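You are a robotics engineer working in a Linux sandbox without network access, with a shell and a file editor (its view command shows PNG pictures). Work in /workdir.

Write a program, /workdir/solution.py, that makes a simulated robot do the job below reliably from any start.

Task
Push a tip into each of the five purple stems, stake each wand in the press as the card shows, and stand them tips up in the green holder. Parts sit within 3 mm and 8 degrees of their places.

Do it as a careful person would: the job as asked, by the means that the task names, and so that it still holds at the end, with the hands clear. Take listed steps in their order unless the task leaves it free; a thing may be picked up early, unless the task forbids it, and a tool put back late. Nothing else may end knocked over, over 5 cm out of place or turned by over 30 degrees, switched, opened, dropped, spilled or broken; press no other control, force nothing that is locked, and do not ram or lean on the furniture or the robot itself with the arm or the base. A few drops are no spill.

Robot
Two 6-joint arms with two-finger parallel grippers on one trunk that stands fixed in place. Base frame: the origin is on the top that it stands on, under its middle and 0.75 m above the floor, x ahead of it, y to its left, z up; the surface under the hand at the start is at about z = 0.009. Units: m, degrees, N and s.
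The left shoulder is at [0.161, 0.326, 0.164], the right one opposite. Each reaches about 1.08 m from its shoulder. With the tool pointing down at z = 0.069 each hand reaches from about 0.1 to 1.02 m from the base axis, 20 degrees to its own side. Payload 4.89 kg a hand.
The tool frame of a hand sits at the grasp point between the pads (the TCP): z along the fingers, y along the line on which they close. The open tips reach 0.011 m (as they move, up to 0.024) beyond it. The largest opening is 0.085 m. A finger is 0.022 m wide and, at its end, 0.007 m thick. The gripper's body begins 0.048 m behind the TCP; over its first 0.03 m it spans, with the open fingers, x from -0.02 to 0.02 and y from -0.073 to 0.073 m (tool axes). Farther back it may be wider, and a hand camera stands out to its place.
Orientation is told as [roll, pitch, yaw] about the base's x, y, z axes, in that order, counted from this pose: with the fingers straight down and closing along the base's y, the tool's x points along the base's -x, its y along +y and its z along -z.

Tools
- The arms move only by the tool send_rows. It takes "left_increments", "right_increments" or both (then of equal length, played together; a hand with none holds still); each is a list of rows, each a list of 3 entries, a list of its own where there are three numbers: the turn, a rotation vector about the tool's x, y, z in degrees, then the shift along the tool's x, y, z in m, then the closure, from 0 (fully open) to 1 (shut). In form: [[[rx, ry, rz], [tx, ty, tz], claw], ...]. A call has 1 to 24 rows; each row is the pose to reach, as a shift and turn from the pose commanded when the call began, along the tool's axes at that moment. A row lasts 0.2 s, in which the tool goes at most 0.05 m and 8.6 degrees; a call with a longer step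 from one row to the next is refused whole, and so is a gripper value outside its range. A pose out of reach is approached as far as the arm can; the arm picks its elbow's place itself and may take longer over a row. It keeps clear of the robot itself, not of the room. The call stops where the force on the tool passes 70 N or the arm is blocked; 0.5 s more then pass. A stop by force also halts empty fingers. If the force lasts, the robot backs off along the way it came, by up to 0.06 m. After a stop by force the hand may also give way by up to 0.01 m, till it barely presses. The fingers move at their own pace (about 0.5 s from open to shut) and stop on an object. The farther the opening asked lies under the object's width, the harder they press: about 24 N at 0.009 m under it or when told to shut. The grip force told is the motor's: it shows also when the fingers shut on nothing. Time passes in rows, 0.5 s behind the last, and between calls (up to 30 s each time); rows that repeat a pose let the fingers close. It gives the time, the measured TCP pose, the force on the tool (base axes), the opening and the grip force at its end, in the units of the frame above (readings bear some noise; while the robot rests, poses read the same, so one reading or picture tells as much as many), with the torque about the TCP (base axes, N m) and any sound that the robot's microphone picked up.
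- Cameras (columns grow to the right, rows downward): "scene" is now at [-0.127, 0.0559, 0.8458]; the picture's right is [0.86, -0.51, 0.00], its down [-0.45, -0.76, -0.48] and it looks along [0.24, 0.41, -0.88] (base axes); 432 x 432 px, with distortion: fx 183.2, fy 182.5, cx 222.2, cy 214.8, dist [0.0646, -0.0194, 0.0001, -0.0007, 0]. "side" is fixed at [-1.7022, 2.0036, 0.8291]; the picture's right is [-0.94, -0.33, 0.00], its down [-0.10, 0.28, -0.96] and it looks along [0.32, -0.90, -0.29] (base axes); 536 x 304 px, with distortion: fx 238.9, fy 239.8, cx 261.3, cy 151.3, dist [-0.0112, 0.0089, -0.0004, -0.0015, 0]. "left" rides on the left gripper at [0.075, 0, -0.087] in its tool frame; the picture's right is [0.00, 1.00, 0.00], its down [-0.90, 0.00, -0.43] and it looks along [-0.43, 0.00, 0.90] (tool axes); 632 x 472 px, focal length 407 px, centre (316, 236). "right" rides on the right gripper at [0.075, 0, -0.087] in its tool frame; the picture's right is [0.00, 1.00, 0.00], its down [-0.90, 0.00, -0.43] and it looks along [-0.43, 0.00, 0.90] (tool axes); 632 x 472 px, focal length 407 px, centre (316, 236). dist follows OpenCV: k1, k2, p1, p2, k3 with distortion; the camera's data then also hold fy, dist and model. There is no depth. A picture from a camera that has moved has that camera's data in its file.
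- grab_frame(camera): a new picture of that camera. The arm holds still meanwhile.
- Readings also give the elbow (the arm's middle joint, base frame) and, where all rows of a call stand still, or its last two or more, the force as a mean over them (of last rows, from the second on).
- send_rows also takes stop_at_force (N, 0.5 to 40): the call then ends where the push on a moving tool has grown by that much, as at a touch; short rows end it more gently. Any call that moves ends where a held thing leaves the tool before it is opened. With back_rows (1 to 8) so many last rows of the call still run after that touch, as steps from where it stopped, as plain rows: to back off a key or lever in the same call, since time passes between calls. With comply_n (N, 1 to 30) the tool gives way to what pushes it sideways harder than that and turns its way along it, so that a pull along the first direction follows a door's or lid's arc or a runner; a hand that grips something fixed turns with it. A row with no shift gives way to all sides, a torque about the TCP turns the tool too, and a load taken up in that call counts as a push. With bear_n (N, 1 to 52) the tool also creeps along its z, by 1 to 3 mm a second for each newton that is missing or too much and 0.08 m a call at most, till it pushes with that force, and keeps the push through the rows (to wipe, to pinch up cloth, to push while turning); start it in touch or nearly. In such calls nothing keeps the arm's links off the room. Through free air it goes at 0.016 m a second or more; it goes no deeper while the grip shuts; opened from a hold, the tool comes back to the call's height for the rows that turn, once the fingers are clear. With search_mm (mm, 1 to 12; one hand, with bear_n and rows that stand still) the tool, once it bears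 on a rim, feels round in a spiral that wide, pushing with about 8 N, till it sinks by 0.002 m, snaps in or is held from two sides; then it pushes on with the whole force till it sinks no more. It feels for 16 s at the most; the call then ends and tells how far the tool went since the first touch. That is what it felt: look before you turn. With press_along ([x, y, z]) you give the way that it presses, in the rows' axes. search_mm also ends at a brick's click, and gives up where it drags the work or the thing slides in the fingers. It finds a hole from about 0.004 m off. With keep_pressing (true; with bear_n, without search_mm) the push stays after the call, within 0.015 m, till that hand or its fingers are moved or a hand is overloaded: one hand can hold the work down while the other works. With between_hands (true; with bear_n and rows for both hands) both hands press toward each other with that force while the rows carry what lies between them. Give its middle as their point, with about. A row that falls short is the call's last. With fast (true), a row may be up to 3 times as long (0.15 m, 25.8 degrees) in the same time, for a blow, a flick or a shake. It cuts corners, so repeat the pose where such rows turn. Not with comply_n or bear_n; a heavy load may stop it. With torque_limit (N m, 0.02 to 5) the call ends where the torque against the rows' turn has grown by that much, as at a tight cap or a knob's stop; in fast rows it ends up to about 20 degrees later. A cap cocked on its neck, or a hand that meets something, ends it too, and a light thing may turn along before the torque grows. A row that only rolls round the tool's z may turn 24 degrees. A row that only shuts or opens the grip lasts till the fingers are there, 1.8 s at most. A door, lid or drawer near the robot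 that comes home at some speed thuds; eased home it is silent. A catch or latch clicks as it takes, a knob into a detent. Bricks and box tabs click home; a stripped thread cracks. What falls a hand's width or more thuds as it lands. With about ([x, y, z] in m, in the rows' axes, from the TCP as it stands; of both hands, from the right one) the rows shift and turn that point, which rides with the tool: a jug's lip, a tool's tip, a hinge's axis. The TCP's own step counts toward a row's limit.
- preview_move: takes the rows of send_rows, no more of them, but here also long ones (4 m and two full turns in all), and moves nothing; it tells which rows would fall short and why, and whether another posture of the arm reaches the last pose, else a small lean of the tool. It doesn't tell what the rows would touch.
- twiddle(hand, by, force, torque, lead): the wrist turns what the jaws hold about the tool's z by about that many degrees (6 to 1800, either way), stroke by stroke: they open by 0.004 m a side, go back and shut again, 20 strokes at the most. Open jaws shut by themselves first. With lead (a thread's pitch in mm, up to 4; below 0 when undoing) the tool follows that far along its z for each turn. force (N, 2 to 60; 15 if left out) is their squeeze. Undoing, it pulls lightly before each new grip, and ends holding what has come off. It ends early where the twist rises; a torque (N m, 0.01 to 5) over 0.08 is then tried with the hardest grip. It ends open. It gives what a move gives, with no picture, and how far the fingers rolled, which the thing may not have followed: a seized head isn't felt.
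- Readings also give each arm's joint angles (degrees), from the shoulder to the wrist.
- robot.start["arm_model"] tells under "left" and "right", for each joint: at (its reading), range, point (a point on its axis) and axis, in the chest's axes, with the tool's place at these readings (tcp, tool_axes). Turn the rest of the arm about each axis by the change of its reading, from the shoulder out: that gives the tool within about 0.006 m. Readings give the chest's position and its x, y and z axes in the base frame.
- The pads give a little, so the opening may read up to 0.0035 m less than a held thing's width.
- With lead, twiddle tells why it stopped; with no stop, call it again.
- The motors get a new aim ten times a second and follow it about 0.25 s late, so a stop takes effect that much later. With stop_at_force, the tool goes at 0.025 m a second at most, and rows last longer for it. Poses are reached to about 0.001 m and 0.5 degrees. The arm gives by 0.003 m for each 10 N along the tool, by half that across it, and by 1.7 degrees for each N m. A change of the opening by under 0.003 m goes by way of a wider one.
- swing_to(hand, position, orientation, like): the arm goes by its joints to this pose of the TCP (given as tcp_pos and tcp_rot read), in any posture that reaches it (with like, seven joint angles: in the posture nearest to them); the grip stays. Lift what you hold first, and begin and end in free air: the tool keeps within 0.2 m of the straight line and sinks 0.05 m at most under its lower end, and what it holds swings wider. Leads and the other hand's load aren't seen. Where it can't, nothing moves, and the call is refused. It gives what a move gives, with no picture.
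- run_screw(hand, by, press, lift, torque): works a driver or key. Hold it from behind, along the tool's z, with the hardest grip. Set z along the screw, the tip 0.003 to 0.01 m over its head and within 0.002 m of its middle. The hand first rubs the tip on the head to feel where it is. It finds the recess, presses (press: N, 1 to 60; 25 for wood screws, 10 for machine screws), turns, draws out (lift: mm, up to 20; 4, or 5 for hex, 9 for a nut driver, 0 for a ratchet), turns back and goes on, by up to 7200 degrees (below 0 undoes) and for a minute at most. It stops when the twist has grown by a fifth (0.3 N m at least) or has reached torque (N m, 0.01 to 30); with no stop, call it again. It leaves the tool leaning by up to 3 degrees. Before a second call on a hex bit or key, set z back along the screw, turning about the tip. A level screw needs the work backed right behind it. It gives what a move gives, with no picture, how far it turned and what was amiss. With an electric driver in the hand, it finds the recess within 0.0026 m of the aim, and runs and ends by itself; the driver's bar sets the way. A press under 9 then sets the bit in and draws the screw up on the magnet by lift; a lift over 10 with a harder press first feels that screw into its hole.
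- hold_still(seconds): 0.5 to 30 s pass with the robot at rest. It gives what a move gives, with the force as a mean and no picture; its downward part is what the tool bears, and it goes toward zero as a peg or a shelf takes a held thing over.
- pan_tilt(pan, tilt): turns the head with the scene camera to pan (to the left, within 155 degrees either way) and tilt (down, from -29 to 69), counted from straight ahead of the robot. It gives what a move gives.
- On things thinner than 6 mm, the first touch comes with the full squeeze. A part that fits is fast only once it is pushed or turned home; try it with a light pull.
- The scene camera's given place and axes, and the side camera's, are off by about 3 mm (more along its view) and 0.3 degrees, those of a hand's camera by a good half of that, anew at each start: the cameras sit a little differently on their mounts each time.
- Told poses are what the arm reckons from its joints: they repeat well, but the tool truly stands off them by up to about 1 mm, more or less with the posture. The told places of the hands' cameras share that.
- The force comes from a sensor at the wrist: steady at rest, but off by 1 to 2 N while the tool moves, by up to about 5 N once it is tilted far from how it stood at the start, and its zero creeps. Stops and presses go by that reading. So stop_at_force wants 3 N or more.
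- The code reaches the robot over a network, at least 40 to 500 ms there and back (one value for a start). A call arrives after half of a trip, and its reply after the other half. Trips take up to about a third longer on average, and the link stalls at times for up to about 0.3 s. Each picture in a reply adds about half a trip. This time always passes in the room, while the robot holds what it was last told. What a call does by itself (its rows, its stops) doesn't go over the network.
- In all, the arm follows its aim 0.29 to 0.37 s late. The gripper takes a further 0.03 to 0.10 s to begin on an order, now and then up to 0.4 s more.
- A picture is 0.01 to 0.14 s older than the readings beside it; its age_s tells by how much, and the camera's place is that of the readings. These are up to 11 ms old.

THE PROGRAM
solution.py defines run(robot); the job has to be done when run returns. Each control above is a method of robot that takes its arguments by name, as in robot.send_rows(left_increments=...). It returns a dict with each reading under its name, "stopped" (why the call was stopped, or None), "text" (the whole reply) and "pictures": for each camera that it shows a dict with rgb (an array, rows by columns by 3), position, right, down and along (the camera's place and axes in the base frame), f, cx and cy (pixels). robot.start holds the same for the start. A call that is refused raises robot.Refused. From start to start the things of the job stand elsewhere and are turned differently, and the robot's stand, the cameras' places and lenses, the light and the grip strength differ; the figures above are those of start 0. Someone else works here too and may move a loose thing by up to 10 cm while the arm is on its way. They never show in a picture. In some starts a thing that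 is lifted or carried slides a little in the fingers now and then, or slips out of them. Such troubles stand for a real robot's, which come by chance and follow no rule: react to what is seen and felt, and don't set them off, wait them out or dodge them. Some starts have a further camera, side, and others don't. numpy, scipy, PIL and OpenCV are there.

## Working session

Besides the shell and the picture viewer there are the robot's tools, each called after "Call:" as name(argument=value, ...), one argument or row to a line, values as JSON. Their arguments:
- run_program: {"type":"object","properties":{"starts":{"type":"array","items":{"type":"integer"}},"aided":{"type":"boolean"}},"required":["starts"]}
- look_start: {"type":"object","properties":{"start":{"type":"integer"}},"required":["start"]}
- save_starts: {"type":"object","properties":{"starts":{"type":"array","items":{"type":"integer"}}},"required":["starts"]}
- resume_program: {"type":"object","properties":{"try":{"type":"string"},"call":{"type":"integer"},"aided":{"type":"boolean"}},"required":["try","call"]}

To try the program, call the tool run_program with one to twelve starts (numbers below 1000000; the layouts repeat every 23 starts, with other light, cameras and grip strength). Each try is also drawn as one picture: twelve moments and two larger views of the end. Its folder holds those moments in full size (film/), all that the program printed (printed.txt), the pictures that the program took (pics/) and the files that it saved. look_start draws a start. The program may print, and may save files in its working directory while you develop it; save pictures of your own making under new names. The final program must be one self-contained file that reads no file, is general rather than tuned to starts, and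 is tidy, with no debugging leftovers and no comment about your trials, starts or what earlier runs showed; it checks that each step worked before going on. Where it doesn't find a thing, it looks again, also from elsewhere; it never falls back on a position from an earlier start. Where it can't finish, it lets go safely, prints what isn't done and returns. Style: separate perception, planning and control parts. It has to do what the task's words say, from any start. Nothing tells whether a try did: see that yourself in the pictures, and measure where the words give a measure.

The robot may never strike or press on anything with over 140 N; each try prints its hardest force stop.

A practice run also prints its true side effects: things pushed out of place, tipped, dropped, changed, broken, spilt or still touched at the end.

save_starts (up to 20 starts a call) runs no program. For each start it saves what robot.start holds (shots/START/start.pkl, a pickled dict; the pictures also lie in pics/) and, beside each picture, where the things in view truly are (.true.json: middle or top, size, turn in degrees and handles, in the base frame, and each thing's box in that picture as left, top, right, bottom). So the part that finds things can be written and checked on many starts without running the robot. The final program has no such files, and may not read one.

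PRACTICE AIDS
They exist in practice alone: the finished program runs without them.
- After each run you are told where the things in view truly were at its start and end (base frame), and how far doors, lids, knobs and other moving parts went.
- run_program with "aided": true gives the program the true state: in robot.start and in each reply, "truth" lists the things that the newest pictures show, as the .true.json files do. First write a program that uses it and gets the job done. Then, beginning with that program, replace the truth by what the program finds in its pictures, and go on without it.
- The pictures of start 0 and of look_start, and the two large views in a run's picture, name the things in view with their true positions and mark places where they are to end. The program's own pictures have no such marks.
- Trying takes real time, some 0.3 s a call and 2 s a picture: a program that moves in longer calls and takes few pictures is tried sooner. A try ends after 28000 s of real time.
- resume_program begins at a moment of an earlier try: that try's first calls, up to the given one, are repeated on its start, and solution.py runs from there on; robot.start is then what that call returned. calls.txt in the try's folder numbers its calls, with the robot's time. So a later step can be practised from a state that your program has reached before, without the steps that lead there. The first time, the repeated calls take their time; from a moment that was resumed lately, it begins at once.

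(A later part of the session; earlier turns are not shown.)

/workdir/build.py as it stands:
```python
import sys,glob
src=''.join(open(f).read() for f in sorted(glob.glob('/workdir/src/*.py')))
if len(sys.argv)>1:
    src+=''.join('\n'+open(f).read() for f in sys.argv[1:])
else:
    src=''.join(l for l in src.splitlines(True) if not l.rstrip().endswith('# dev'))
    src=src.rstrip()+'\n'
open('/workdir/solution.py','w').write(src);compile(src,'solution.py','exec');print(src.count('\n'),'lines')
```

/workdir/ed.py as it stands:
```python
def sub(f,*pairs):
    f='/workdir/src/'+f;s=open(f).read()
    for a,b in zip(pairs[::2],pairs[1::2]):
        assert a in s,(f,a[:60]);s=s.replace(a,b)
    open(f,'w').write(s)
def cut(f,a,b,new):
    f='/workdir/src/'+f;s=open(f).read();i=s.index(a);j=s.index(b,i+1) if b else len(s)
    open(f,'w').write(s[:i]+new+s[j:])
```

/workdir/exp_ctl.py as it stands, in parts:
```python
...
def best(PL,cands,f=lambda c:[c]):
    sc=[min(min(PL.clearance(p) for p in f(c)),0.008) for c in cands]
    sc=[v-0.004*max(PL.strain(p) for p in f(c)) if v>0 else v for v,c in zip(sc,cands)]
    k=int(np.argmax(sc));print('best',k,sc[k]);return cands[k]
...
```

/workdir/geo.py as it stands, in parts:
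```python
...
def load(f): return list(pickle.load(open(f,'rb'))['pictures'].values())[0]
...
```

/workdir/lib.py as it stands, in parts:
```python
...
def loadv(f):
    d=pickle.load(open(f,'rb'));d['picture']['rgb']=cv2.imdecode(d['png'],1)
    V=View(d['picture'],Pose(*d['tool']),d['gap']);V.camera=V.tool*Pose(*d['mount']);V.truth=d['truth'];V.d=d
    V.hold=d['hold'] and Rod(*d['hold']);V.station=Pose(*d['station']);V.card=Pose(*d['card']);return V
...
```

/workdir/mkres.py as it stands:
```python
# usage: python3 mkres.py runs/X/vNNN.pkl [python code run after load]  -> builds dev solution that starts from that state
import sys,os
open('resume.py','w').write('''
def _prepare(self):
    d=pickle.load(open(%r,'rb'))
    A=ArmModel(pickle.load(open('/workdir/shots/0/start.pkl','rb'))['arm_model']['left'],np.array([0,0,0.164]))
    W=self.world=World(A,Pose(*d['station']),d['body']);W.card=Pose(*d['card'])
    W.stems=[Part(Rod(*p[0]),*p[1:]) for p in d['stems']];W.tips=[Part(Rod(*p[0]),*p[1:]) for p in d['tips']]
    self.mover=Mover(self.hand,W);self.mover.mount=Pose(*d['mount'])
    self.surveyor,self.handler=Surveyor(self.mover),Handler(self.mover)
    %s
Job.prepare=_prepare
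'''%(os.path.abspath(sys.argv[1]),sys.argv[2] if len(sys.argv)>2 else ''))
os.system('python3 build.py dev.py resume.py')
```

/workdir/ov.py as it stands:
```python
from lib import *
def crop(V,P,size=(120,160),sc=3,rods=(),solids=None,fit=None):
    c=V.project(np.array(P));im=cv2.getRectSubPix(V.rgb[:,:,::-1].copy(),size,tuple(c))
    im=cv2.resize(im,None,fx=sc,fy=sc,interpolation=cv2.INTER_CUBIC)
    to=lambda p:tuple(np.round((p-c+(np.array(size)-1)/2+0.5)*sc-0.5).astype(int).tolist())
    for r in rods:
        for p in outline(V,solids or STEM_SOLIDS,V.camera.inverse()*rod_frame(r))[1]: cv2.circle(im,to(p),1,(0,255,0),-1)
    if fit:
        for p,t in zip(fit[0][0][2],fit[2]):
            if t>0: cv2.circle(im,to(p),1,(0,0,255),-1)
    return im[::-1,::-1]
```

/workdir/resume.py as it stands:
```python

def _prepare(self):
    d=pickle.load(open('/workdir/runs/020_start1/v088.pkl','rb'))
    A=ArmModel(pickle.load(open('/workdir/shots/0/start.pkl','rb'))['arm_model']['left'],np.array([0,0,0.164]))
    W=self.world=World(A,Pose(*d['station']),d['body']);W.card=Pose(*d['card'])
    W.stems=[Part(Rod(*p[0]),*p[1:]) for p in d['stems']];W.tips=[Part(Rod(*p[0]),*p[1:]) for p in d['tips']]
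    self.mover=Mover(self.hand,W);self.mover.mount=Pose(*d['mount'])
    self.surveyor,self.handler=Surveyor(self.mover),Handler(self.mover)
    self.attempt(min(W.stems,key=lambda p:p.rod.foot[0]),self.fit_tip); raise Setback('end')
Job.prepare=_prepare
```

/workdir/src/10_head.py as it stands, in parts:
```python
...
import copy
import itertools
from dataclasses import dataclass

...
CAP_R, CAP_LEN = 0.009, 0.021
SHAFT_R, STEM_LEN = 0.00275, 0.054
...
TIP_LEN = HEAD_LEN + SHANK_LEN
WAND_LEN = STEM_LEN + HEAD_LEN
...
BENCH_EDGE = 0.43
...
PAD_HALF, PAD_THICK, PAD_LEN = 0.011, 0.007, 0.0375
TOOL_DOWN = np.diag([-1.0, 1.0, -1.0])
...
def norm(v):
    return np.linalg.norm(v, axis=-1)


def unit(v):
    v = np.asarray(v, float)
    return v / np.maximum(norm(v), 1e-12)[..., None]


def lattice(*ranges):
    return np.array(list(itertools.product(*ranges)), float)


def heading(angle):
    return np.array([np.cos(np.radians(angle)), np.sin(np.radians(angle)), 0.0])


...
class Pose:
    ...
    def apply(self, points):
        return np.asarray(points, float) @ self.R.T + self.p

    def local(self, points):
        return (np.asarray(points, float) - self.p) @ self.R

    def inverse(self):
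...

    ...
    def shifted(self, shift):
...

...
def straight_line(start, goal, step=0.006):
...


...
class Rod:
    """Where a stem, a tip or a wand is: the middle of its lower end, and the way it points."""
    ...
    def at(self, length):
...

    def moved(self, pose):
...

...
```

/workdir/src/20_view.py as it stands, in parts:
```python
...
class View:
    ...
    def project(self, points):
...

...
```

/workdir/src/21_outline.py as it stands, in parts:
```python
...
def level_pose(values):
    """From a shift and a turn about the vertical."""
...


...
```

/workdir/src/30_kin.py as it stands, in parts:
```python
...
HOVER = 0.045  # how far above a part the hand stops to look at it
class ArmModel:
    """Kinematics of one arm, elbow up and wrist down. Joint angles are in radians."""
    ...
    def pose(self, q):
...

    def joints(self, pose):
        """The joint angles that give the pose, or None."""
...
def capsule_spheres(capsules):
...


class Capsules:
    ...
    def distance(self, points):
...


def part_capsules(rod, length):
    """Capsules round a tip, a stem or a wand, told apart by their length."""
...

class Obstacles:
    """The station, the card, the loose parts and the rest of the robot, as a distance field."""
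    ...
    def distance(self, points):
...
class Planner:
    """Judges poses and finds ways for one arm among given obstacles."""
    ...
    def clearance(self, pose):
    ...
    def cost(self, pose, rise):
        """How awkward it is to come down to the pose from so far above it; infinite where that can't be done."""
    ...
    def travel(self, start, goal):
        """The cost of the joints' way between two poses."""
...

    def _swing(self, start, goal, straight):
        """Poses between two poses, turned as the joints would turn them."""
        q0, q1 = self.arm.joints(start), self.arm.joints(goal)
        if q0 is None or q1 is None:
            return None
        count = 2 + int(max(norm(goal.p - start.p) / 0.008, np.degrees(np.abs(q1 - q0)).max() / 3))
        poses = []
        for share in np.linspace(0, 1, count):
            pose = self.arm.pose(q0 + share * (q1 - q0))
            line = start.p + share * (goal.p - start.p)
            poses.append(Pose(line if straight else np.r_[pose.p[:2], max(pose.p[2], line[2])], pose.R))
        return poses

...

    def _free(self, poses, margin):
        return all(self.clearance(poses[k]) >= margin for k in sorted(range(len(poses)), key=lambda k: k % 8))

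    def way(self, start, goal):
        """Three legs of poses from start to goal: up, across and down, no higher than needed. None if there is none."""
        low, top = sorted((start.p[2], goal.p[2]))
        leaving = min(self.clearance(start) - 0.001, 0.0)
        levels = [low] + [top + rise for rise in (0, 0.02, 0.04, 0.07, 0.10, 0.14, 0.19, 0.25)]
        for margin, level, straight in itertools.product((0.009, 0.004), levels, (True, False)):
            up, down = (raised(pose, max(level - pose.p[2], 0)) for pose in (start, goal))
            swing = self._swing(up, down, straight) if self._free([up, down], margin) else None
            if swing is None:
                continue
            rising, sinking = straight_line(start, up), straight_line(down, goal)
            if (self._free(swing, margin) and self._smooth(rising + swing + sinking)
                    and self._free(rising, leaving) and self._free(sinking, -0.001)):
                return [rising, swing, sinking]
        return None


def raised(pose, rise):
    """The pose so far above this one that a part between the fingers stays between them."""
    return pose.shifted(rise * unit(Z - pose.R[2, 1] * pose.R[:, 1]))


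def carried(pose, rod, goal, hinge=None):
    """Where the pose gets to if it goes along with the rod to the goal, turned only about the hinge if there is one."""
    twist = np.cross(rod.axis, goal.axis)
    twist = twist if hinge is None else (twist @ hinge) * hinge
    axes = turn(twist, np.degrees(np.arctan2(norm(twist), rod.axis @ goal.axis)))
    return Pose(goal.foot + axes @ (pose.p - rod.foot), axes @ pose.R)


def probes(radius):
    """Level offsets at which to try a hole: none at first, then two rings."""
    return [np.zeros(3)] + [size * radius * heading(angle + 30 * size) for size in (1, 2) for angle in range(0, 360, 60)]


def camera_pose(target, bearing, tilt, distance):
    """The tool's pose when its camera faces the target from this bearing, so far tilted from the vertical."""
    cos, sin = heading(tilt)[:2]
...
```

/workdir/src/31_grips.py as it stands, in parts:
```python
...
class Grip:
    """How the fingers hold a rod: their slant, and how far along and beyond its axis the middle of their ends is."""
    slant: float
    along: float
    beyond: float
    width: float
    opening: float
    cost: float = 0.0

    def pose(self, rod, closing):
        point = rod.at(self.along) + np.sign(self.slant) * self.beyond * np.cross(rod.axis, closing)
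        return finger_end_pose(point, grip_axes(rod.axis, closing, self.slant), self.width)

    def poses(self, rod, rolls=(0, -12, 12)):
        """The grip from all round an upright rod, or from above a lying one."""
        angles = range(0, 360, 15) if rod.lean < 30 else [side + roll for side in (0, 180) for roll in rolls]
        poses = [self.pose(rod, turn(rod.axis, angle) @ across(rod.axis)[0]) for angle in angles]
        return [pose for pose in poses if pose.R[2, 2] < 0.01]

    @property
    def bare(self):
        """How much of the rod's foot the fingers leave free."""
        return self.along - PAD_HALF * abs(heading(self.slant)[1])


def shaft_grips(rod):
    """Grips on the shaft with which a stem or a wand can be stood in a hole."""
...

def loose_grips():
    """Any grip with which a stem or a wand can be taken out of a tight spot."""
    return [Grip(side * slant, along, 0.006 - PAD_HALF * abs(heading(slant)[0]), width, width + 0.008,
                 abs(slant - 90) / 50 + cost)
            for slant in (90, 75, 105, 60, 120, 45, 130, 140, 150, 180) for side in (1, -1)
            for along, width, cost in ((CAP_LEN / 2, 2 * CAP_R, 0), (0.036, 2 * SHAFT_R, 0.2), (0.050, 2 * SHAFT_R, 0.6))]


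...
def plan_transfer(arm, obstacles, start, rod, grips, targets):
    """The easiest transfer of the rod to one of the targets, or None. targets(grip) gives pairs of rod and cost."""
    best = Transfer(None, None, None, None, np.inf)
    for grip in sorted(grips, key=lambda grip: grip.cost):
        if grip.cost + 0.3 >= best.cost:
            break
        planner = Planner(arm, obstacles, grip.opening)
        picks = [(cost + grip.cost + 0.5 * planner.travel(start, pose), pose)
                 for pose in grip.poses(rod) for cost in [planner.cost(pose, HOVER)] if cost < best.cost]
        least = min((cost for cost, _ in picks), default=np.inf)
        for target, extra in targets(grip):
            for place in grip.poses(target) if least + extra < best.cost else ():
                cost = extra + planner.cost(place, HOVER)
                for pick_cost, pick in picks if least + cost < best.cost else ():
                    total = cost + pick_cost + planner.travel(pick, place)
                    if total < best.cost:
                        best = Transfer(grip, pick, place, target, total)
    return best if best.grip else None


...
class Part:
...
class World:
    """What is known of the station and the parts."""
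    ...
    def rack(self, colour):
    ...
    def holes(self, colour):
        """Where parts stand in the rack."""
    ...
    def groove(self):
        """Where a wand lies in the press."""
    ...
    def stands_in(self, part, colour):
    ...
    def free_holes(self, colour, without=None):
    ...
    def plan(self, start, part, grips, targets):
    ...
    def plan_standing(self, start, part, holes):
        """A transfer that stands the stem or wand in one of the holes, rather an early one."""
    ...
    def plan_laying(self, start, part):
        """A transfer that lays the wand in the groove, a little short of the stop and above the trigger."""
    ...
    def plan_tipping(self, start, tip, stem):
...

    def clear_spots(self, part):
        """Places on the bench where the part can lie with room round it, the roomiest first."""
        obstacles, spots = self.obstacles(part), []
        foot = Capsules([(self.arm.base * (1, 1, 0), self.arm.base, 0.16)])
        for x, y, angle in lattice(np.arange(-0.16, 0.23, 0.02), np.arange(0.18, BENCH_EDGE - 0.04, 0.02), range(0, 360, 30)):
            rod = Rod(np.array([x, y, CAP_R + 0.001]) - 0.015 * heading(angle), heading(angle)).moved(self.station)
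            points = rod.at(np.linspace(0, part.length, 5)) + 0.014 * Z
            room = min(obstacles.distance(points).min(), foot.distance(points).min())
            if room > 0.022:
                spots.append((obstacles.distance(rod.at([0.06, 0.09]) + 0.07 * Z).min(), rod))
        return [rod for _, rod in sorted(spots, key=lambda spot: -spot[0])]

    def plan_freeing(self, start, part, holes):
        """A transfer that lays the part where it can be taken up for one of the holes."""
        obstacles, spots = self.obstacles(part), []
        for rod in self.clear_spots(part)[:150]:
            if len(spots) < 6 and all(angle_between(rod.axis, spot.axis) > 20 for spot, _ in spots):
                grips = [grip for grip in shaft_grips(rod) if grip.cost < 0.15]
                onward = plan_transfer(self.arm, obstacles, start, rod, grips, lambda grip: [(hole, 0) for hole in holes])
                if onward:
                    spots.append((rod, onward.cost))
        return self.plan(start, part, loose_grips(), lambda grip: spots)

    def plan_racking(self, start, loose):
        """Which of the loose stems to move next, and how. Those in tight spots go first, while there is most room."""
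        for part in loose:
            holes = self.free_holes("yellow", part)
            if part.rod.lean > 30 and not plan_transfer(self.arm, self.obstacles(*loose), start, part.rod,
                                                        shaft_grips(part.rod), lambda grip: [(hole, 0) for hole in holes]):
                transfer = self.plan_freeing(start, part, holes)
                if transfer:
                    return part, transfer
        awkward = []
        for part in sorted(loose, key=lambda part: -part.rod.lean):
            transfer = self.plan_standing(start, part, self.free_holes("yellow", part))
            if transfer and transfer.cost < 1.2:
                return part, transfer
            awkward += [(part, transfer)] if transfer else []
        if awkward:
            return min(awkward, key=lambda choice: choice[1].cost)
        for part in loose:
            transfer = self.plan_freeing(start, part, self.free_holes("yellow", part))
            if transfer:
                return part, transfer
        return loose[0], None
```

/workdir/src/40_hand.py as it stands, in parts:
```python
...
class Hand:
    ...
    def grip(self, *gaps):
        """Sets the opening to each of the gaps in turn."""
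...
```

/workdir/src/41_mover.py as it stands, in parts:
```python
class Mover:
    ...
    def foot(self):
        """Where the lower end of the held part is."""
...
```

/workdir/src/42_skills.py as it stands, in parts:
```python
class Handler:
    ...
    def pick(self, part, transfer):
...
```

View /workdir/v/a.png

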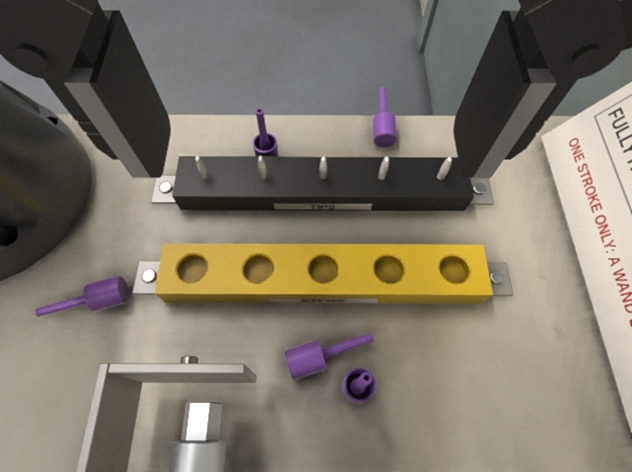

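```bash
cd /workdir && python3 - <<'E'
from ed import *
sub('10_head.py','import itertools\n','import functools\nimport itertools\n')
sub('31_grips.py','        for target, extra in targets(grip):','        for target, extra in targets(grip) if least < best.cost else ():')
cut('31_grips.py','    def clear_spots(','    def plan_racking(','''    def clear_spots(self, part):
        """Places on the bench where the part can lie with room round it, the roomiest first."""
        obstacles, spots = self.obstacles(part), []
        places = self.station.apply(lattice(np.arange(-0.16, 0.23, 0.03), np.arange(-0.24, BENCH_EDGE - 0.03, 0.02), [0.024]))
        places = places[(obstacles.distance(places) > 0.022) & (norm((places - self.arm.base)[:, :2]) > 0.18)]
        for place, angle in itertools.product(places, range(0, 360, 30)):
            rod = Rod(place * (1, 1, 0) + (CAP_R + 0.001) * Z - 0.015 * heading(angle), heading(angle))
            if obstacles.distance(rod.at(np.linspace(0, part.length, 5)) + 0.014 * Z).min() > 0.022:
                room = obstacles.distance(rod.at([-0.03, 0.03, 0.09]) + 0.07 * Z).min()
                spots.append((room - 0.05 * norm(place - self.rack("yellow").p), rod))
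        return [rod for _, rod in sorted(spots, key=lambda spot: -spot[0])]

    def plan_freeing(self, start, part, holes):
        """A transfer that lays the part where it can be taken up for one of the holes."""
        obstacles, spots = self.obstacles(part), self.clear_spots(part)

        @functools.lru_cache(None)
        def onward(spot):
            grips = [grip for grip in shaft_grips(spot) if grip.cost < 0.25]
            transfer = plan_transfer(self.arm, obstacles, start, spot, grips, lambda grip: [(hole, 0) for hole in holes])
            return transfer.cost if transfer else np.inf

        def targets(grip):
            planner = Planner(self.arm, obstacles, grip.opening)
            reached = (spot for spot in spots if any(planner.cost(pose, HOVER) < 1 for pose in grip.poses(spot, [0])))
            return itertools.islice(((spot, onward(spot)) for spot in itertools.islice(reached, 60) if onward(spot) < 2), 3)

        return self.plan(start, part, loose_grips(), targets)

''')
E
cat > t_plan.py <<'E'
from lib import *
import sys
A=ArmModel(pickle.load(open('shots/0/start.pkl','rb'))['arm_model']['left'],np.array([0,0,0.164]))
BODY=pickle.load(open('runs/020_start4/v007.pkl','rb'))['body']
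def desc(W,t): return 'NONE' if t is None else 's%d/c%.1f/h%d'%(t.grip.slant,t.cost,round((W.station.local(t.target.foot)[0]+0.024)/0.042))
FAIL=[]
def sim(W,rest=True):
    cur=Pose(np.array([0.35,0.6,0.3]),TOOL_DOWN);W.tips=[Part(h,TIP_LEN) for h in W.holes('black')];out=[]
    def do(p,t):
        nonlocal cur
        out.append(desc(W,t))
        if t is None: return
        P=Planner(A,W.obstacles(),t.grip.opening)
        if not P.way(cur,raised(t.pick,HOVER)): out.append('NOWAY1');FAIL.append((P,cur,raised(t.pick,HOVER)))
        P=Planner(A,W.obstacles(p),t.grip.width,part_capsules(p.rod.moved(t.pick.inverse()),p.length))
        if not P.way(raised(t.pick,0.03),raised(t.place,0.03)): out.append('NOWAY2');FAIL.append((P,raised(t.pick,0.03),raised(t.place,0.03)))
        cur=raised(t.place,HOVER);p.rod=t.target
    def seat(p,c): p.rod=min(W.holes(c),key=lambda h:norm(h.foot-p.rod.foot))
    t0=time.time()
    for _ in range(9):
        loose=[p for p in W.stems if not W.stands_in(p,'yellow')]
        if not loose: break
        p,t=W.plan_racking(cur,loose)
        if t and t.target.lean>45: out.append('FREE');do(p,t);continue
        do(p,t)
        if t: seat(p,'yellow')
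        else: out.append('%s%s'%(W.station.local(p.rod.foot).round(3),p.rod.axis.round(2)));p.rod=W.free_holes('yellow',p)[0]
    out.append('%.0fs'%(time.time()-t0))
    if not rest: return ' '.join(out)
    t0=time.time();out.append('\n  tips');W.stems.sort(key=lambda p:p.rod.foot[0])
    for p,tip in list(zip(W.stems,W.tips)):
        do(tip,W.plan_tipping(cur,tip,p));W.tips.remove(tip);p.length=WAND_LEN
    out.append('%.0fs\n  wands'%(time.time()-t0));t0=time.time()
    for p in W.stems[::-1]:
        t=W.plan_laying(cur,p)
        if t is None:
            out.append('MOVE');do(p,W.plan_standing(cur,p,W.free_holes('yellow')[::-1]));seat(p,'yellow');t=W.plan_laying(cur,p)
        do(p,t);p.rod=W.groove();do(p,W.plan_standing(cur,p,W.free_holes('green',p)));seat(p,'green');out.append('|')
    return ' '.join(out)+' %.0fs'%(time.time()-t0)
def w2():
    s,c,st=pickle.load(open('w2.pkl','rb'));W=World(A,Pose(*s),BODY);W.card=Pose(*c);W.stems=[Part(Rod(*r),STEM_LEN) for r in st];return W
def scatter(seed,y0=None,lying=0.4):
    g=np.random.default_rng(seed);y=g.choice([0.07,0.07,0.37,0.42,0.47,0.52]);W=World(A,Pose(np.array([0.25,y0 or y,0]),np.eye(3)),BODY)
    W.card=W.station*level_pose((0.25+g.uniform(-0.03,0.03),0.225+g.uniform(-0.015,0.01),0,g.uniform(-5,5)))
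    while len(W.stems)<5:
        c=W.station.apply((g.uniform(-0.11,0.22),g.uniform(0.19,0.42),0));a=heading(g.uniform(0,360))
        r=Rod(c-0.027*a+CAP_R*Z,a) if g.random()<lying else Rod(c,Z)
        ob=W.obstacles();ob.boxes=ob.boxes[ob.boxes[:,5]>0];S=capsule_spheres(part_capsules(r,STEM_LEN))
        if min((ob.distance(S[:,:3]*(1,1,0)+z*Z)-0.009).min() for z in (0.001,0.02,0.04,0.06,0.08))>0.002 and norm((S[:,:3]-A.base)[:,:2]).min()>0.095 and W.station.local(r.at(0.01))[1]<0.415: W.stems.append(Part(r,STEM_LEN))
    return W
if __name__=='__main__':
    for s in range(int(sys.argv[1]),int(sys.argv[2])):
        W=scatter(s);o=sim(W,False)
        if 'NO' in o or 'FREE' in o: print(s,W.station.p[1],o,flush=True)
E
python3 -c "
from t_plan import *
print(sim(w2()))
for P,a,b in FAIL: print(a.p,np.degrees(A.joints(a)).round(),b.p,np.degrees(A.joints(b)).round())
"
```

```text
FREE s140/c3.6/h5 s55/c0.8/h0 s-45/c0.6/h1 s15/c0.5/h2 s0/c0.1/h3 NONE [0.039 0.227 0.009][0.95 0.32 0.01] 14s 
  tips s30/c1.0/h0 s15/c0.5/h1 s15/c0.4/h2 s0/c0.1/h3 s0/c0.1/h4 3s
  wands s65/c1.3/h-1 s60/c1.0/h0 | s65/c1.3/h-1 s60/c1.0/h1 | s65/c1.3/h-1 s55/c1.6/h2 | s65/c1.3/h-1 NOWAY1 NOWAY2 s50/c1.6/h3 | s60/c1.6/h-1 NOWAY1 s50/c1.7/h4 NOWAY2 | 8s
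[ 0.3284 -0.2102  0.0895] [-41.  45.  72.  78.  47.  40.] [0.2728 0.3733 0.0866] [ 57.   0. 142.  79.  73.   8.]
[0.2728 0.3733 0.0716] [ 57.   3. 143.  82.  73.   8.] [0.227  0.0848 0.0963] [ -33.    0.  127.  106.   77. -149.]
[ 0.3469 -0.2333  0.0906] [-65.  67.  26.  50. 119. -28.] [0.2434 0.3548 0.0882] [ 10.   8. 129.  78.  99.  -5.]
[0.2294 0.0848 0.0945] [ -29.    8.  121.   93.   72. -157.] [ 0.3889 -0.2333  0.0756] [-63.  71.  20.  50. 121. -30.]
```

```bash
cd /workdir && python3 - <<'E'
from ed import *
cut('30_kin.py','    def _swing(','def raised(','''    def _free(self, poses, margin):
        """Whether the arm gets along the poses smoothly and with this much room."""
        if any(self.clearance(poses[k]) < margin for k in sorted(range(len(poses)), key=lambda k: k % 8)):
            return False
        joints = [self.arm.joints(pose) for pose in poses]
        return all(q is not None for q in joints) and np.degrees(np.abs(np.diff(joints, axis=0))).max() < 12

    def _swing(self, start, goal, margin):
        """Free poses from start to goal, turned as the joints would turn them, in a line or in an arc; or None."""
        q0, q1 = self.arm.joints(start), self.arm.joints(goal)
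        shares = np.linspace(0, 1, 2 + int(max(norm(goal.p - start.p) / 0.008, np.degrees(np.abs(q1 - q0)).max() / 2.5)))
        arc = [self.arm.pose(q0 + share * (q1 - q0)) for share in shares]
        line = [Pose(start.p + share * (goal.p - start.p), pose.R) for share, pose in zip(shares, arc)]
        arc = [Pose(np.r_[a.p[:2], max(a.p[2], b.p[2])], a.R) for a, b in zip(arc, line)]
        return next((poses for poses in (line, arc) if self._free(poses, margin)), None)

    def _detour(self, ups, downs):
        """Legs from one of the rising legs to one of the sinking ones, by way of poses picked by chance; or None."""
        chance = np.random.default_rng(0)
        trees = [[leg] for leg in ups], [[leg] for leg in downs]
        q0, q1 = (self.arm.joints(legs[-1][-1]) for legs in (ups, downs))
        for tried in range(400):
            via = self.arm.pose(q0 + chance.random() * (q1 - q0) + chance.normal(0, 0.15 + tried / 1000, 6))
            if self.clearance(via) < 0.012:
                continue
            ways = []
            for tree in trees:
                for legs in sorted(tree, key=lambda legs: self.travel(legs[-1][-1], via))[:2]:
                    swing = self._swing(legs[-1][-1], via, 0.004)
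                    if swing:
                        tree.append(legs + [swing])
                        ways.append(tree[-1])
                        break
            if len(ways) == 2:
                return ways[0] + [leg[::-1] for leg in ways[1][::-1]]
        return None

    def way(self, start, goal):
        """Legs of poses from start to goal: up, across and down, no higher than needed. None if there is no way."""
        low, top = sorted((start.p[2], goal.p[2]))
        levels = [low] + [top + rise for rise in (0, 0.02, 0.04, 0.07, 0.10, 0.14, 0.19, 0.25)]
        tightest = {start: min(self.clearance(start) - 0.001, 0.0), goal: -0.001}

        @functools.lru_cache(None)
        def rising(pose, level, margin):
            leg = straight_line(pose, raised(pose, max(level - pose.p[2], 0)))
            return leg if self.clearance(leg[-1]) >= margin and self._free(leg, tightest[pose]) else None

        for margin, level in itertools.product((0.009, 0.004), levels):
            up, down = rising(start, level, margin), rising(goal, level, margin)
            swing = up and down and self._swing(up[-1], down[-1], margin)
            if swing:
                return [up, swing, down[::-1]]
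        ups, downs = ([leg for level in levels for leg in [rising(pose, level, 0.004)] if leg] for pose in (start, goal))
        return self._detour(ups, downs) if ups and downs else None


''')
cut('31_grips.py','    def plan_racking(',None,'''    def reserved_grip(self, start, part, loose):
        """Of the grips that would get the stem if the other loose ones were gone, the best: the grip and its pose."""
        obstacles = self.obstacles(*loose)
        for grips in (shaft_grips(part.rod), loose_grips()):
            transfer = plan_transfer(self.arm, obstacles, start, part.rod, grips, lambda grip: [(part.rod, 0)])
            if transfer:
                return transfer
        return None

    def harmless_holes(self, part, reserved):
        """The free yellow holes in which the stem would be least in the way of the reserved grips."""
        def harm(hole):
            obstacles = Obstacles(self.station, self.card, part_capsules(hole, STEM_LEN))
            return sum(Planner(self.arm, obstacles, transfer.grip.opening).cost(transfer.pick, HOVER) == np.inf
                       for other, transfer in reserved.items() if transfer and other is not part)

        harms = {hole: harm(hole) for hole in self.free_holes("yellow", part)}
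        return [hole for hole in harms if harms[hole] == min(harms.values())]

    def plan_racking(self, start, loose):
        """Which of the loose stems to move next, and how. Those in tight spots go first, while there is most room."""
        reserved = {part: self.reserved_grip(start, part, loose) for part in loose}
        order = sorted(filter(reserved.get, loose), key=lambda part: -reserved[part].cost - part.rod.lean / 45)
        for part in order:
            holes = self.harmless_holes(part, reserved)
            transfer = self.plan_standing(start, part, holes)
            if transfer is None and reserved[part].grip not in shaft_grips(part.rod):
                transfer = self.plan_freeing(start, part, holes)
            if transfer and (transfer.target.lean > 45 or transfer.cost < reserved[part].cost + 1.2):
                return part, transfer
        for plan, part in itertools.product((self.plan_standing, self.plan_freeing), order):
            transfer = plan(start, part, self.free_holes("yellow", part))
            if transfer:
                return part, transfer
        return loose[0], None


''')
E
python3 -c "
from t_plan import *
print(sim(w2()))
for P,a,b in FAIL: print(a.p,np.degrees(A.joints(a)).round(),b.p,np.degrees(A.joints(b)).round())
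"; (OMP_NUM_THREADS=1 python3 t_plan.py 0 20 > p1.txt & OMP_NUM_THREADS=1 python3 t_plan.py 20 40 > p2.txt; wait); cat p1.txt p2.txt
```

```text
FREE s140/c3.6/h5 s55/c0.8/h0 s-45/c0.6/h1 s15/c0.5/h2 s0/c0.1/h4 s-55/c1.0/h3 8s 
  tips s30/c1.0/h0 s15/c0.5/h1 s15/c0.4/h2 s0/c0.1/h3 s0/c0.1/h4 2s
  wands s65/c1.3/h-1 s60/c1.0/h0 | s65/c1.3/h-1 s60/c1.0/h1 | s65/c1.3/h-1 s55/c1.6/h2 | s65/c1.3/h-1 s50/c1.6/h3 | s60/c1.6/h-1 s50/c1.7/h4 | 7s
0 0.52 FREE s-105/c1.2/h-2 FREE s90/c0.8/h-2 s-45/c0.5/h0 s-45/c0.5/h1 s0/c0.1/h2 s0/c0.1/h3 s0/c0.0/h4 22s
5 0.47 FREE s90/c1.0/h-2 s-45/c0.5/h0 s0/c0.1/h1 s0/c0.1/h2 s0/c0.1/h3 s0/c0.1/h4 19s
7 0.52 FREE s105/c1.1/h-2 s-45/c0.5/h0 s0/c0.1/h1 s0/c0.1/h2 s0/c0.0/h3 s0/c0.1/h4 14s
14 0.07 s15/c0.8/h1 s-15/c0.6/h0 s0/c0.3/h2 s0/c0.1/h3 NONE [-0.047  0.232  0.   ][0. 0. 1.] 13s
15 0.52 FREE s90/c1.0/h-2 s-45/c0.5/h0 s0/c0.1/h1 s0/c0.1/h2 s0/c0.1/h3 s0/c0.1/h4 24s
18 0.52 s0/c0.5/h0 s0/c0.1/h1 s0/c0.1/h2 s0/c0.0/h3 s-65/c2.6/h4 NOWAY1 NOWAY2 10s
21 0.07 FREE s-90/c1.5/h-3 s-45/c0.7/h1 s-30/c0.9/h0 s0/c0.3/h2 s0/c0.1/h3 NONE [0.026 0.26  0.009][ 0.22 -0.98  0.  ] 16s
23 0.07 s65/c1.4/h0 s-65/c2.6/h3 s0/c0.6/h2 NONE [-0.08   0.269  0.009][-0.32  0.95  0.  ] NONE [0.126 0.387 0.009][-1.    0.01  0.  ] 7s
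24 0.37 s-45/c0.7/h0 FREE s-90/c1.7/h-2 s-45/c0.4/h1 s15/c0.5/h2 s0/c0.1/h3 s0/c0.1/h4 26s
26 0.52 FREE s130/c2.2/h-2 s75/c1.4/h0 FREE s-105/c1.4/h-2 s-45/c0.5/h1 s-45/c0.5/h2 s0/c0.1/h3 s0/c0.0/h4 22s
27 0.07 s-65/c3.1/h3 FREE s130/c2.6/h-3 s-45/c1.5/h1 NOWAY1 NOWAY2 s45/c0.8/h0 s-30/c1.1/h2 s0/c0.1/h4 22s
30 0.07 s0/c1.2/h2 s-30/c0.9/h0 s15/c0.5/h1 s0/c0.1/h3 FREE s-75/c1.7/h-3 s-55/c0.6/h4 17s
35 0.07 s-30/c1.4/h0 s-15/c0.8/h1 s0/c0.3/h2 s0/c0.1/h3 NONE [0.137 0.212 0.009][-0.84  0.54  0.  ] 8s
38 0.07 s60/c3.3/h0 NOWAY1 s-30/c0.9/h1 s30/c1.1/h2 s0/c0.1/h3 s0/c0.1/h4 8s
```

```bash
cd /workdir && python3 - <<'E'
from ed import *
sub('30_kin.py','''        ups, downs = ([leg for level in levels for leg in [rising(pose, level, 0.004)] if leg] for pose in (start, goal))
        return self._detour(ups, downs) if ups and downs else None
''','''        outs, ins = (self._retreats(pose, tightest[pose]) for pose in (start, goal))
        return self._detour(outs, ins) if outs and ins else None
''','''    def _detour(self, ups, downs):
        """Legs from one of the rising legs to one of the sinking ones, by way of poses picked by chance; or None."""
        chance = np.random.default_rng(0)
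        trees = [[leg] for leg in ups], [[leg] for leg in downs]
        q0, q1 = (self.arm.joints(legs[-1][-1]) for legs in (ups, downs))
''','''    def _retreats(self, pose, margin):
        """Straight legs from the pose to where there is more room, the roomiest first."""
        ways = [Z, -pose.R[:, 2]] + [unit(heading(angle) + rise * Z) for angle in range(0, 360, 45) for rise in (0.2, 1.5)]
        ends = sorted((pose.shifted(far * way) for way in ways for far in (0.03, 0.08)), key=self.clearance, reverse=True)
        legs = (straight_line(pose, end) for end in ends if self.clearance(end) > 0.004)
        return list(itertools.islice((leg for leg in legs if self._free(leg, margin)), 4))

    def _detour(self, outs, ins):
        """Legs out along one retreat and in along another, by way of poses picked by chance; or None."""
        chance = np.random.default_rng(0)
        trees = [[leg] for leg in outs], [[leg] for leg in ins]
        q0, q1 = (self.arm.joints(legs[0][-1]) for legs in (outs, ins))
''')
sub('31_grips.py','''    cost: float = 0.0

    def pose(''','''    cost: float
    rolls: tuple = (0, -12, 12)

    def pose(''','def poses(self, rod, rolls=(0, -12, 12)):','def poses(self, rod, rolls=None):','for roll in rolls]','for roll in rolls or self.rolls]',
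'''                 abs(slant - 90) / 50 + cost)
            for slant in (90, 75, 105, 60, 120, 45, 130, 140, 150, 180) for side in (1, -1)
            for along, width, cost in ((CAP_LEN / 2, 2 * CAP_R, 0), (0.036, 2 * SHAFT_R, 0.2), (0.050, 2 * SHAFT_R, 0.6))]''',
'''                 abs(slant - 90) / 50 + cost, (0, -12, 12, -24, 24, -36, 36))
            for slant in (90, 75, 105, 60, 120, 45, 130, 140, 150, 180, 30, 15, 1) for side in (1, -1)
            for along, depth, width, cost in ((CAP_LEN / 2, 0.006, 2 * CAP_R, 0), (CAP_LEN / 2, 0.0025, 2 * CAP_R, 0.5),
                                              (0.036, 0.005, 2 * SHAFT_R, 0.2), (0.048, 0.002, 2 * SHAFT_R, 0.6))]''',
'0.006 - PAD_HALF * abs(heading(slant)[0]), width, width + 0.008,','(depth - PAD_HALF * abs(heading(slant)[0])) * (rod.lean > 30), width, width + 0.007,',
'def loose_grips():','def loose_grips(rod):','loose_grips()','loose_grips(part.rod)',
'for place in grip.poses(target) if','for place in grip.poses(target, grip.rolls[:3]) if')
E
cat > a.py <<'E'
from t_plan import *
for s in map(int,sys.argv[1:]): W=scatter(s);print(s,sim(W,False),flush=True)
E
export OMP_NUM_THREADS=1; (python3 a.py 14 18 21 38 > p1.txt & python3 a.py 23 27 35 > p2.txt; wait); cat p1.txt p2.txt
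```

```text
14 s15/c0.8/h1 s-15/c0.6/h0 s0/c0.3/h2 s0/c0.1/h3 NONE [-0.047  0.232  0.   ][0. 0. 1.] 9s
18 s0/c0.5/h0 s0/c0.1/h1 s0/c0.1/h2 s0/c0.0/h3 s-65/c2.6/h4 9s
21 FREE s-90/c2.4/h-3 FREE s-90/c1.5/h-2 s55/c1.1/h0 s-45/c0.5/h1 s-30/c0.9/h2 s0/c0.1/h3 s0/c0.1/h4 25s
38 s60/c3.3/h0 s-30/c0.9/h1 s30/c1.1/h2 s0/c0.1/h3 s0/c0.1/h4 7s
23 s65/c1.4/h0 s-65/c2.6/h3 s0/c0.6/h2 NONE [-0.08   0.269  0.009][-0.32  0.95  0.  ] NONE [0.126 0.387 0.009][-1.    0.01  0.  ] 12s
27 s-65/c3.1/h3 s-45/c1.4/h1 FREE s-120/c2.0/h5 s-45/c0.8/h2 s-30/c1.2/h0 s0/c0.1/h4 15s
35 FREE s90/c2.2/h-4 s-45/c1.0/h1 s-30/c1.3/h0 s-15/c0.8/h2 s0/c0.1/h3 s0/c0.0/h4 16s
```

```bash
cd /workdir && python3 mkres.py runs/020_start10/v105.pkl "self.mover.part=None;self.mover.open_wide();[self.mover.look_at(*l) for l in Surveyor.ROUND];[self.mover.look_at((-0.03,0.36,0.01),b,t,0.26) for b,t in ((0,15),(70,30),(-70,30))];raise Setback('end')"; awk '$2>224 && $2<231' runs/020_start10/calls.txt
```

```text
1834 lines
96 224.9 s send_rows
97 227.2 s send_rows
98 229.1 s send_rows
```

Call:
resume_program(
  try="020_start10",
  call=97,
  aided=true,
)

```text
start 10: the program ran to its end; ended at 278 s after 19 calls; force stops 0; side effects: none; picture: runs/026_start10/film.png
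truly, at the start (base frame, m): purple stem middle [0.433, 0.762, 0.009], turned 2.0 degrees; purple stem middle [0.291, 0.834, 0.027], turned 124.0 degrees; purple stem middle [0.212, 0.918, 0.027], turned 142.0 degrees; purple stem middle [0.286, 0.729, 0.027], turned -132.0 degrees; doe foot tip middle [0.268, 0.875, 0.028], turned 90.0 degrees; doe foot tip middle [0.31, 0.875, 0.028], turned 90.0 degrees; doe foot tip middle [0.352, 0.875, 0.028], turned 90.0 degrees; doe foot tip middle [0.394, 0.875, 0.028], turned 90.0 degrees; staking card middle [0.578, 0.734, 0.12], turned -92.0 degrees; light switch rocker middle [0.686, 0.814, 0.443], turned to 7.0 degrees (shut -7.0, open 7.0); batch press air lever middle [0.486, 0.32, 0.044], turned to 0.0 degrees (shut 90.0, open 0.0); second light switch rocker middle [0.686, 0.787, 0.443], turned to 7.0 degrees (shut -7.0, open 7.0)
truly, at the end (base frame, m): purple stem middle [0.394, 0.805, 0.038], turned 61.0 degrees; purple stem middle [0.226, 0.806, 0.038], turned 138.0 degrees; purple stem middle [0.268, 0.805, 0.038], turned 127.0 degrees; purple stem middle [0.352, 0.805, 0.038], turned -132.0 degrees; purple stem middle [0.31, 0.805, 0.038], turned -113.0 degrees; doe foot tip middle [0.191, 0.909, 0.003], turned 113.0 degrees; doe foot tip middle [0.268, 0.875, 0.028], turned 90.0 degrees; doe foot tip middle [0.31, 0.875, 0.028], turned 90.0 degrees; doe foot tip middle [0.352, 0.875, 0.028], turned 90.0 degrees; doe foot tip middle [0.394, 0.875, 0.028], turned 90.0 degrees; staking card middle [0.578, 0.734, 0.12], turned -92.0 degrees; sample set leaflet middle [0.249, 0.708, -0.207], turned -90.0 degrees
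truly, parts that move: light switch rocker turns from -7 (shut) to 7 (open) degrees: 7 at the start, 7 to 7 on the way, 7 at the end; batch press air lever turns from 90 (shut) to 0 (open) degrees: 0 at the start, 0 to 0 on the way, 0 at the end; second light switch rocker turns from -7 (shut) to 7 (open) degrees: 7 at the start, 7 to 7 on the way, 7 at the end
Stopping: end.
Not done: of five stems, 5 lack a tip, 5 aren't staked and 5 don't stand in the green holder.
```

```bash
cd /workdir && d=$(ls -d runs/* | tail -1); echo $d; cat > a.py <<E
from ov import *
fs=sorted(glob.glob('$d/v*.pkl'));vs=[loadv(f) for f in fs]
print([t for t in vs[-1].truth if t['name'][:3]=='doe' and t['tilt']>45])
cv2.imwrite('v/a.png',np.vstack([np.hstack([crop(V,(0.191,0.909,0.003),(79,70),2) for V in vs]),np.hstack([vs[3].rgb[::-1,::-1,::-1],vs[6].rgb[::-1,::-1,::-1]])]))
E
python3 a.py
```

```text
runs/026_start10
[{'name': 'doe foot tip', 'centre': [0.191, 0.909, 0.003], 'size': [0.006, 0.005, 0.028], 'yaw': 113.0, 'tilt': 90, 'foot_top_z': [-0.001, 0.006]}]
```

View /workdir/v/a.png

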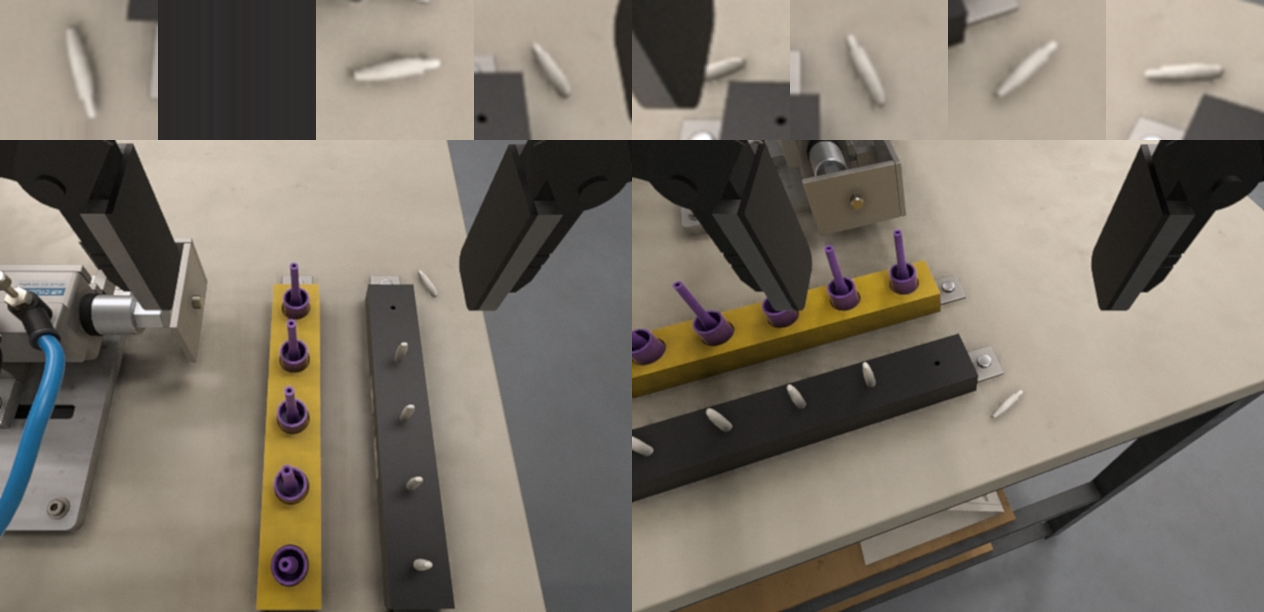

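```bash
cd /workdir && cat > a.py <<'E'
from ov import *
vs=[loadv(f) for f in sorted(glob.glob('runs/026_start10/v*.pkl'))]
ims=[]
for k in (0,2,5,6,7):
    V=vs[k];c=np.array([0.191,0.909,0.0028]);a=heading(23);s=unit(np.cross(a,c-V.camera.p))
    u,w=np.meshgrid(np.arange(-0.02,0.02,0.0001),np.arange(-0.006,0.006,0.0001))
    p=V.project(c+u[...,None]*a+w[...,None]*s).astype(np.float32)
    ims.append(cv2.remap(V.rgb[:,:,::-1].copy(),p[...,0],p[...,1],cv2.INTER_CUBIC))
V=loadv('runs/018_start0/v011.pkl');r=V.hold.moved(V.tool);c=r.at(0.062);a=r.axis;s=unit(np.cross(a,c-V.camera.p))
p=V.project(c+u[...,None]*a+w[...,None]*s).astype(np.float32);ims.append(cv2.remap(V.rgb[:,:,::-1].copy(),p[...,0],p[...,1],cv2.INTER_CUBIC))
for im in ims: im[::10,::10]=(0,0,255)
cv2.imwrite('v/a.png',np.vstack([np.hstack(ims[:3]),np.hstack(ims[3:])]))
E
python3 a.py
```

```text
(no output)
```

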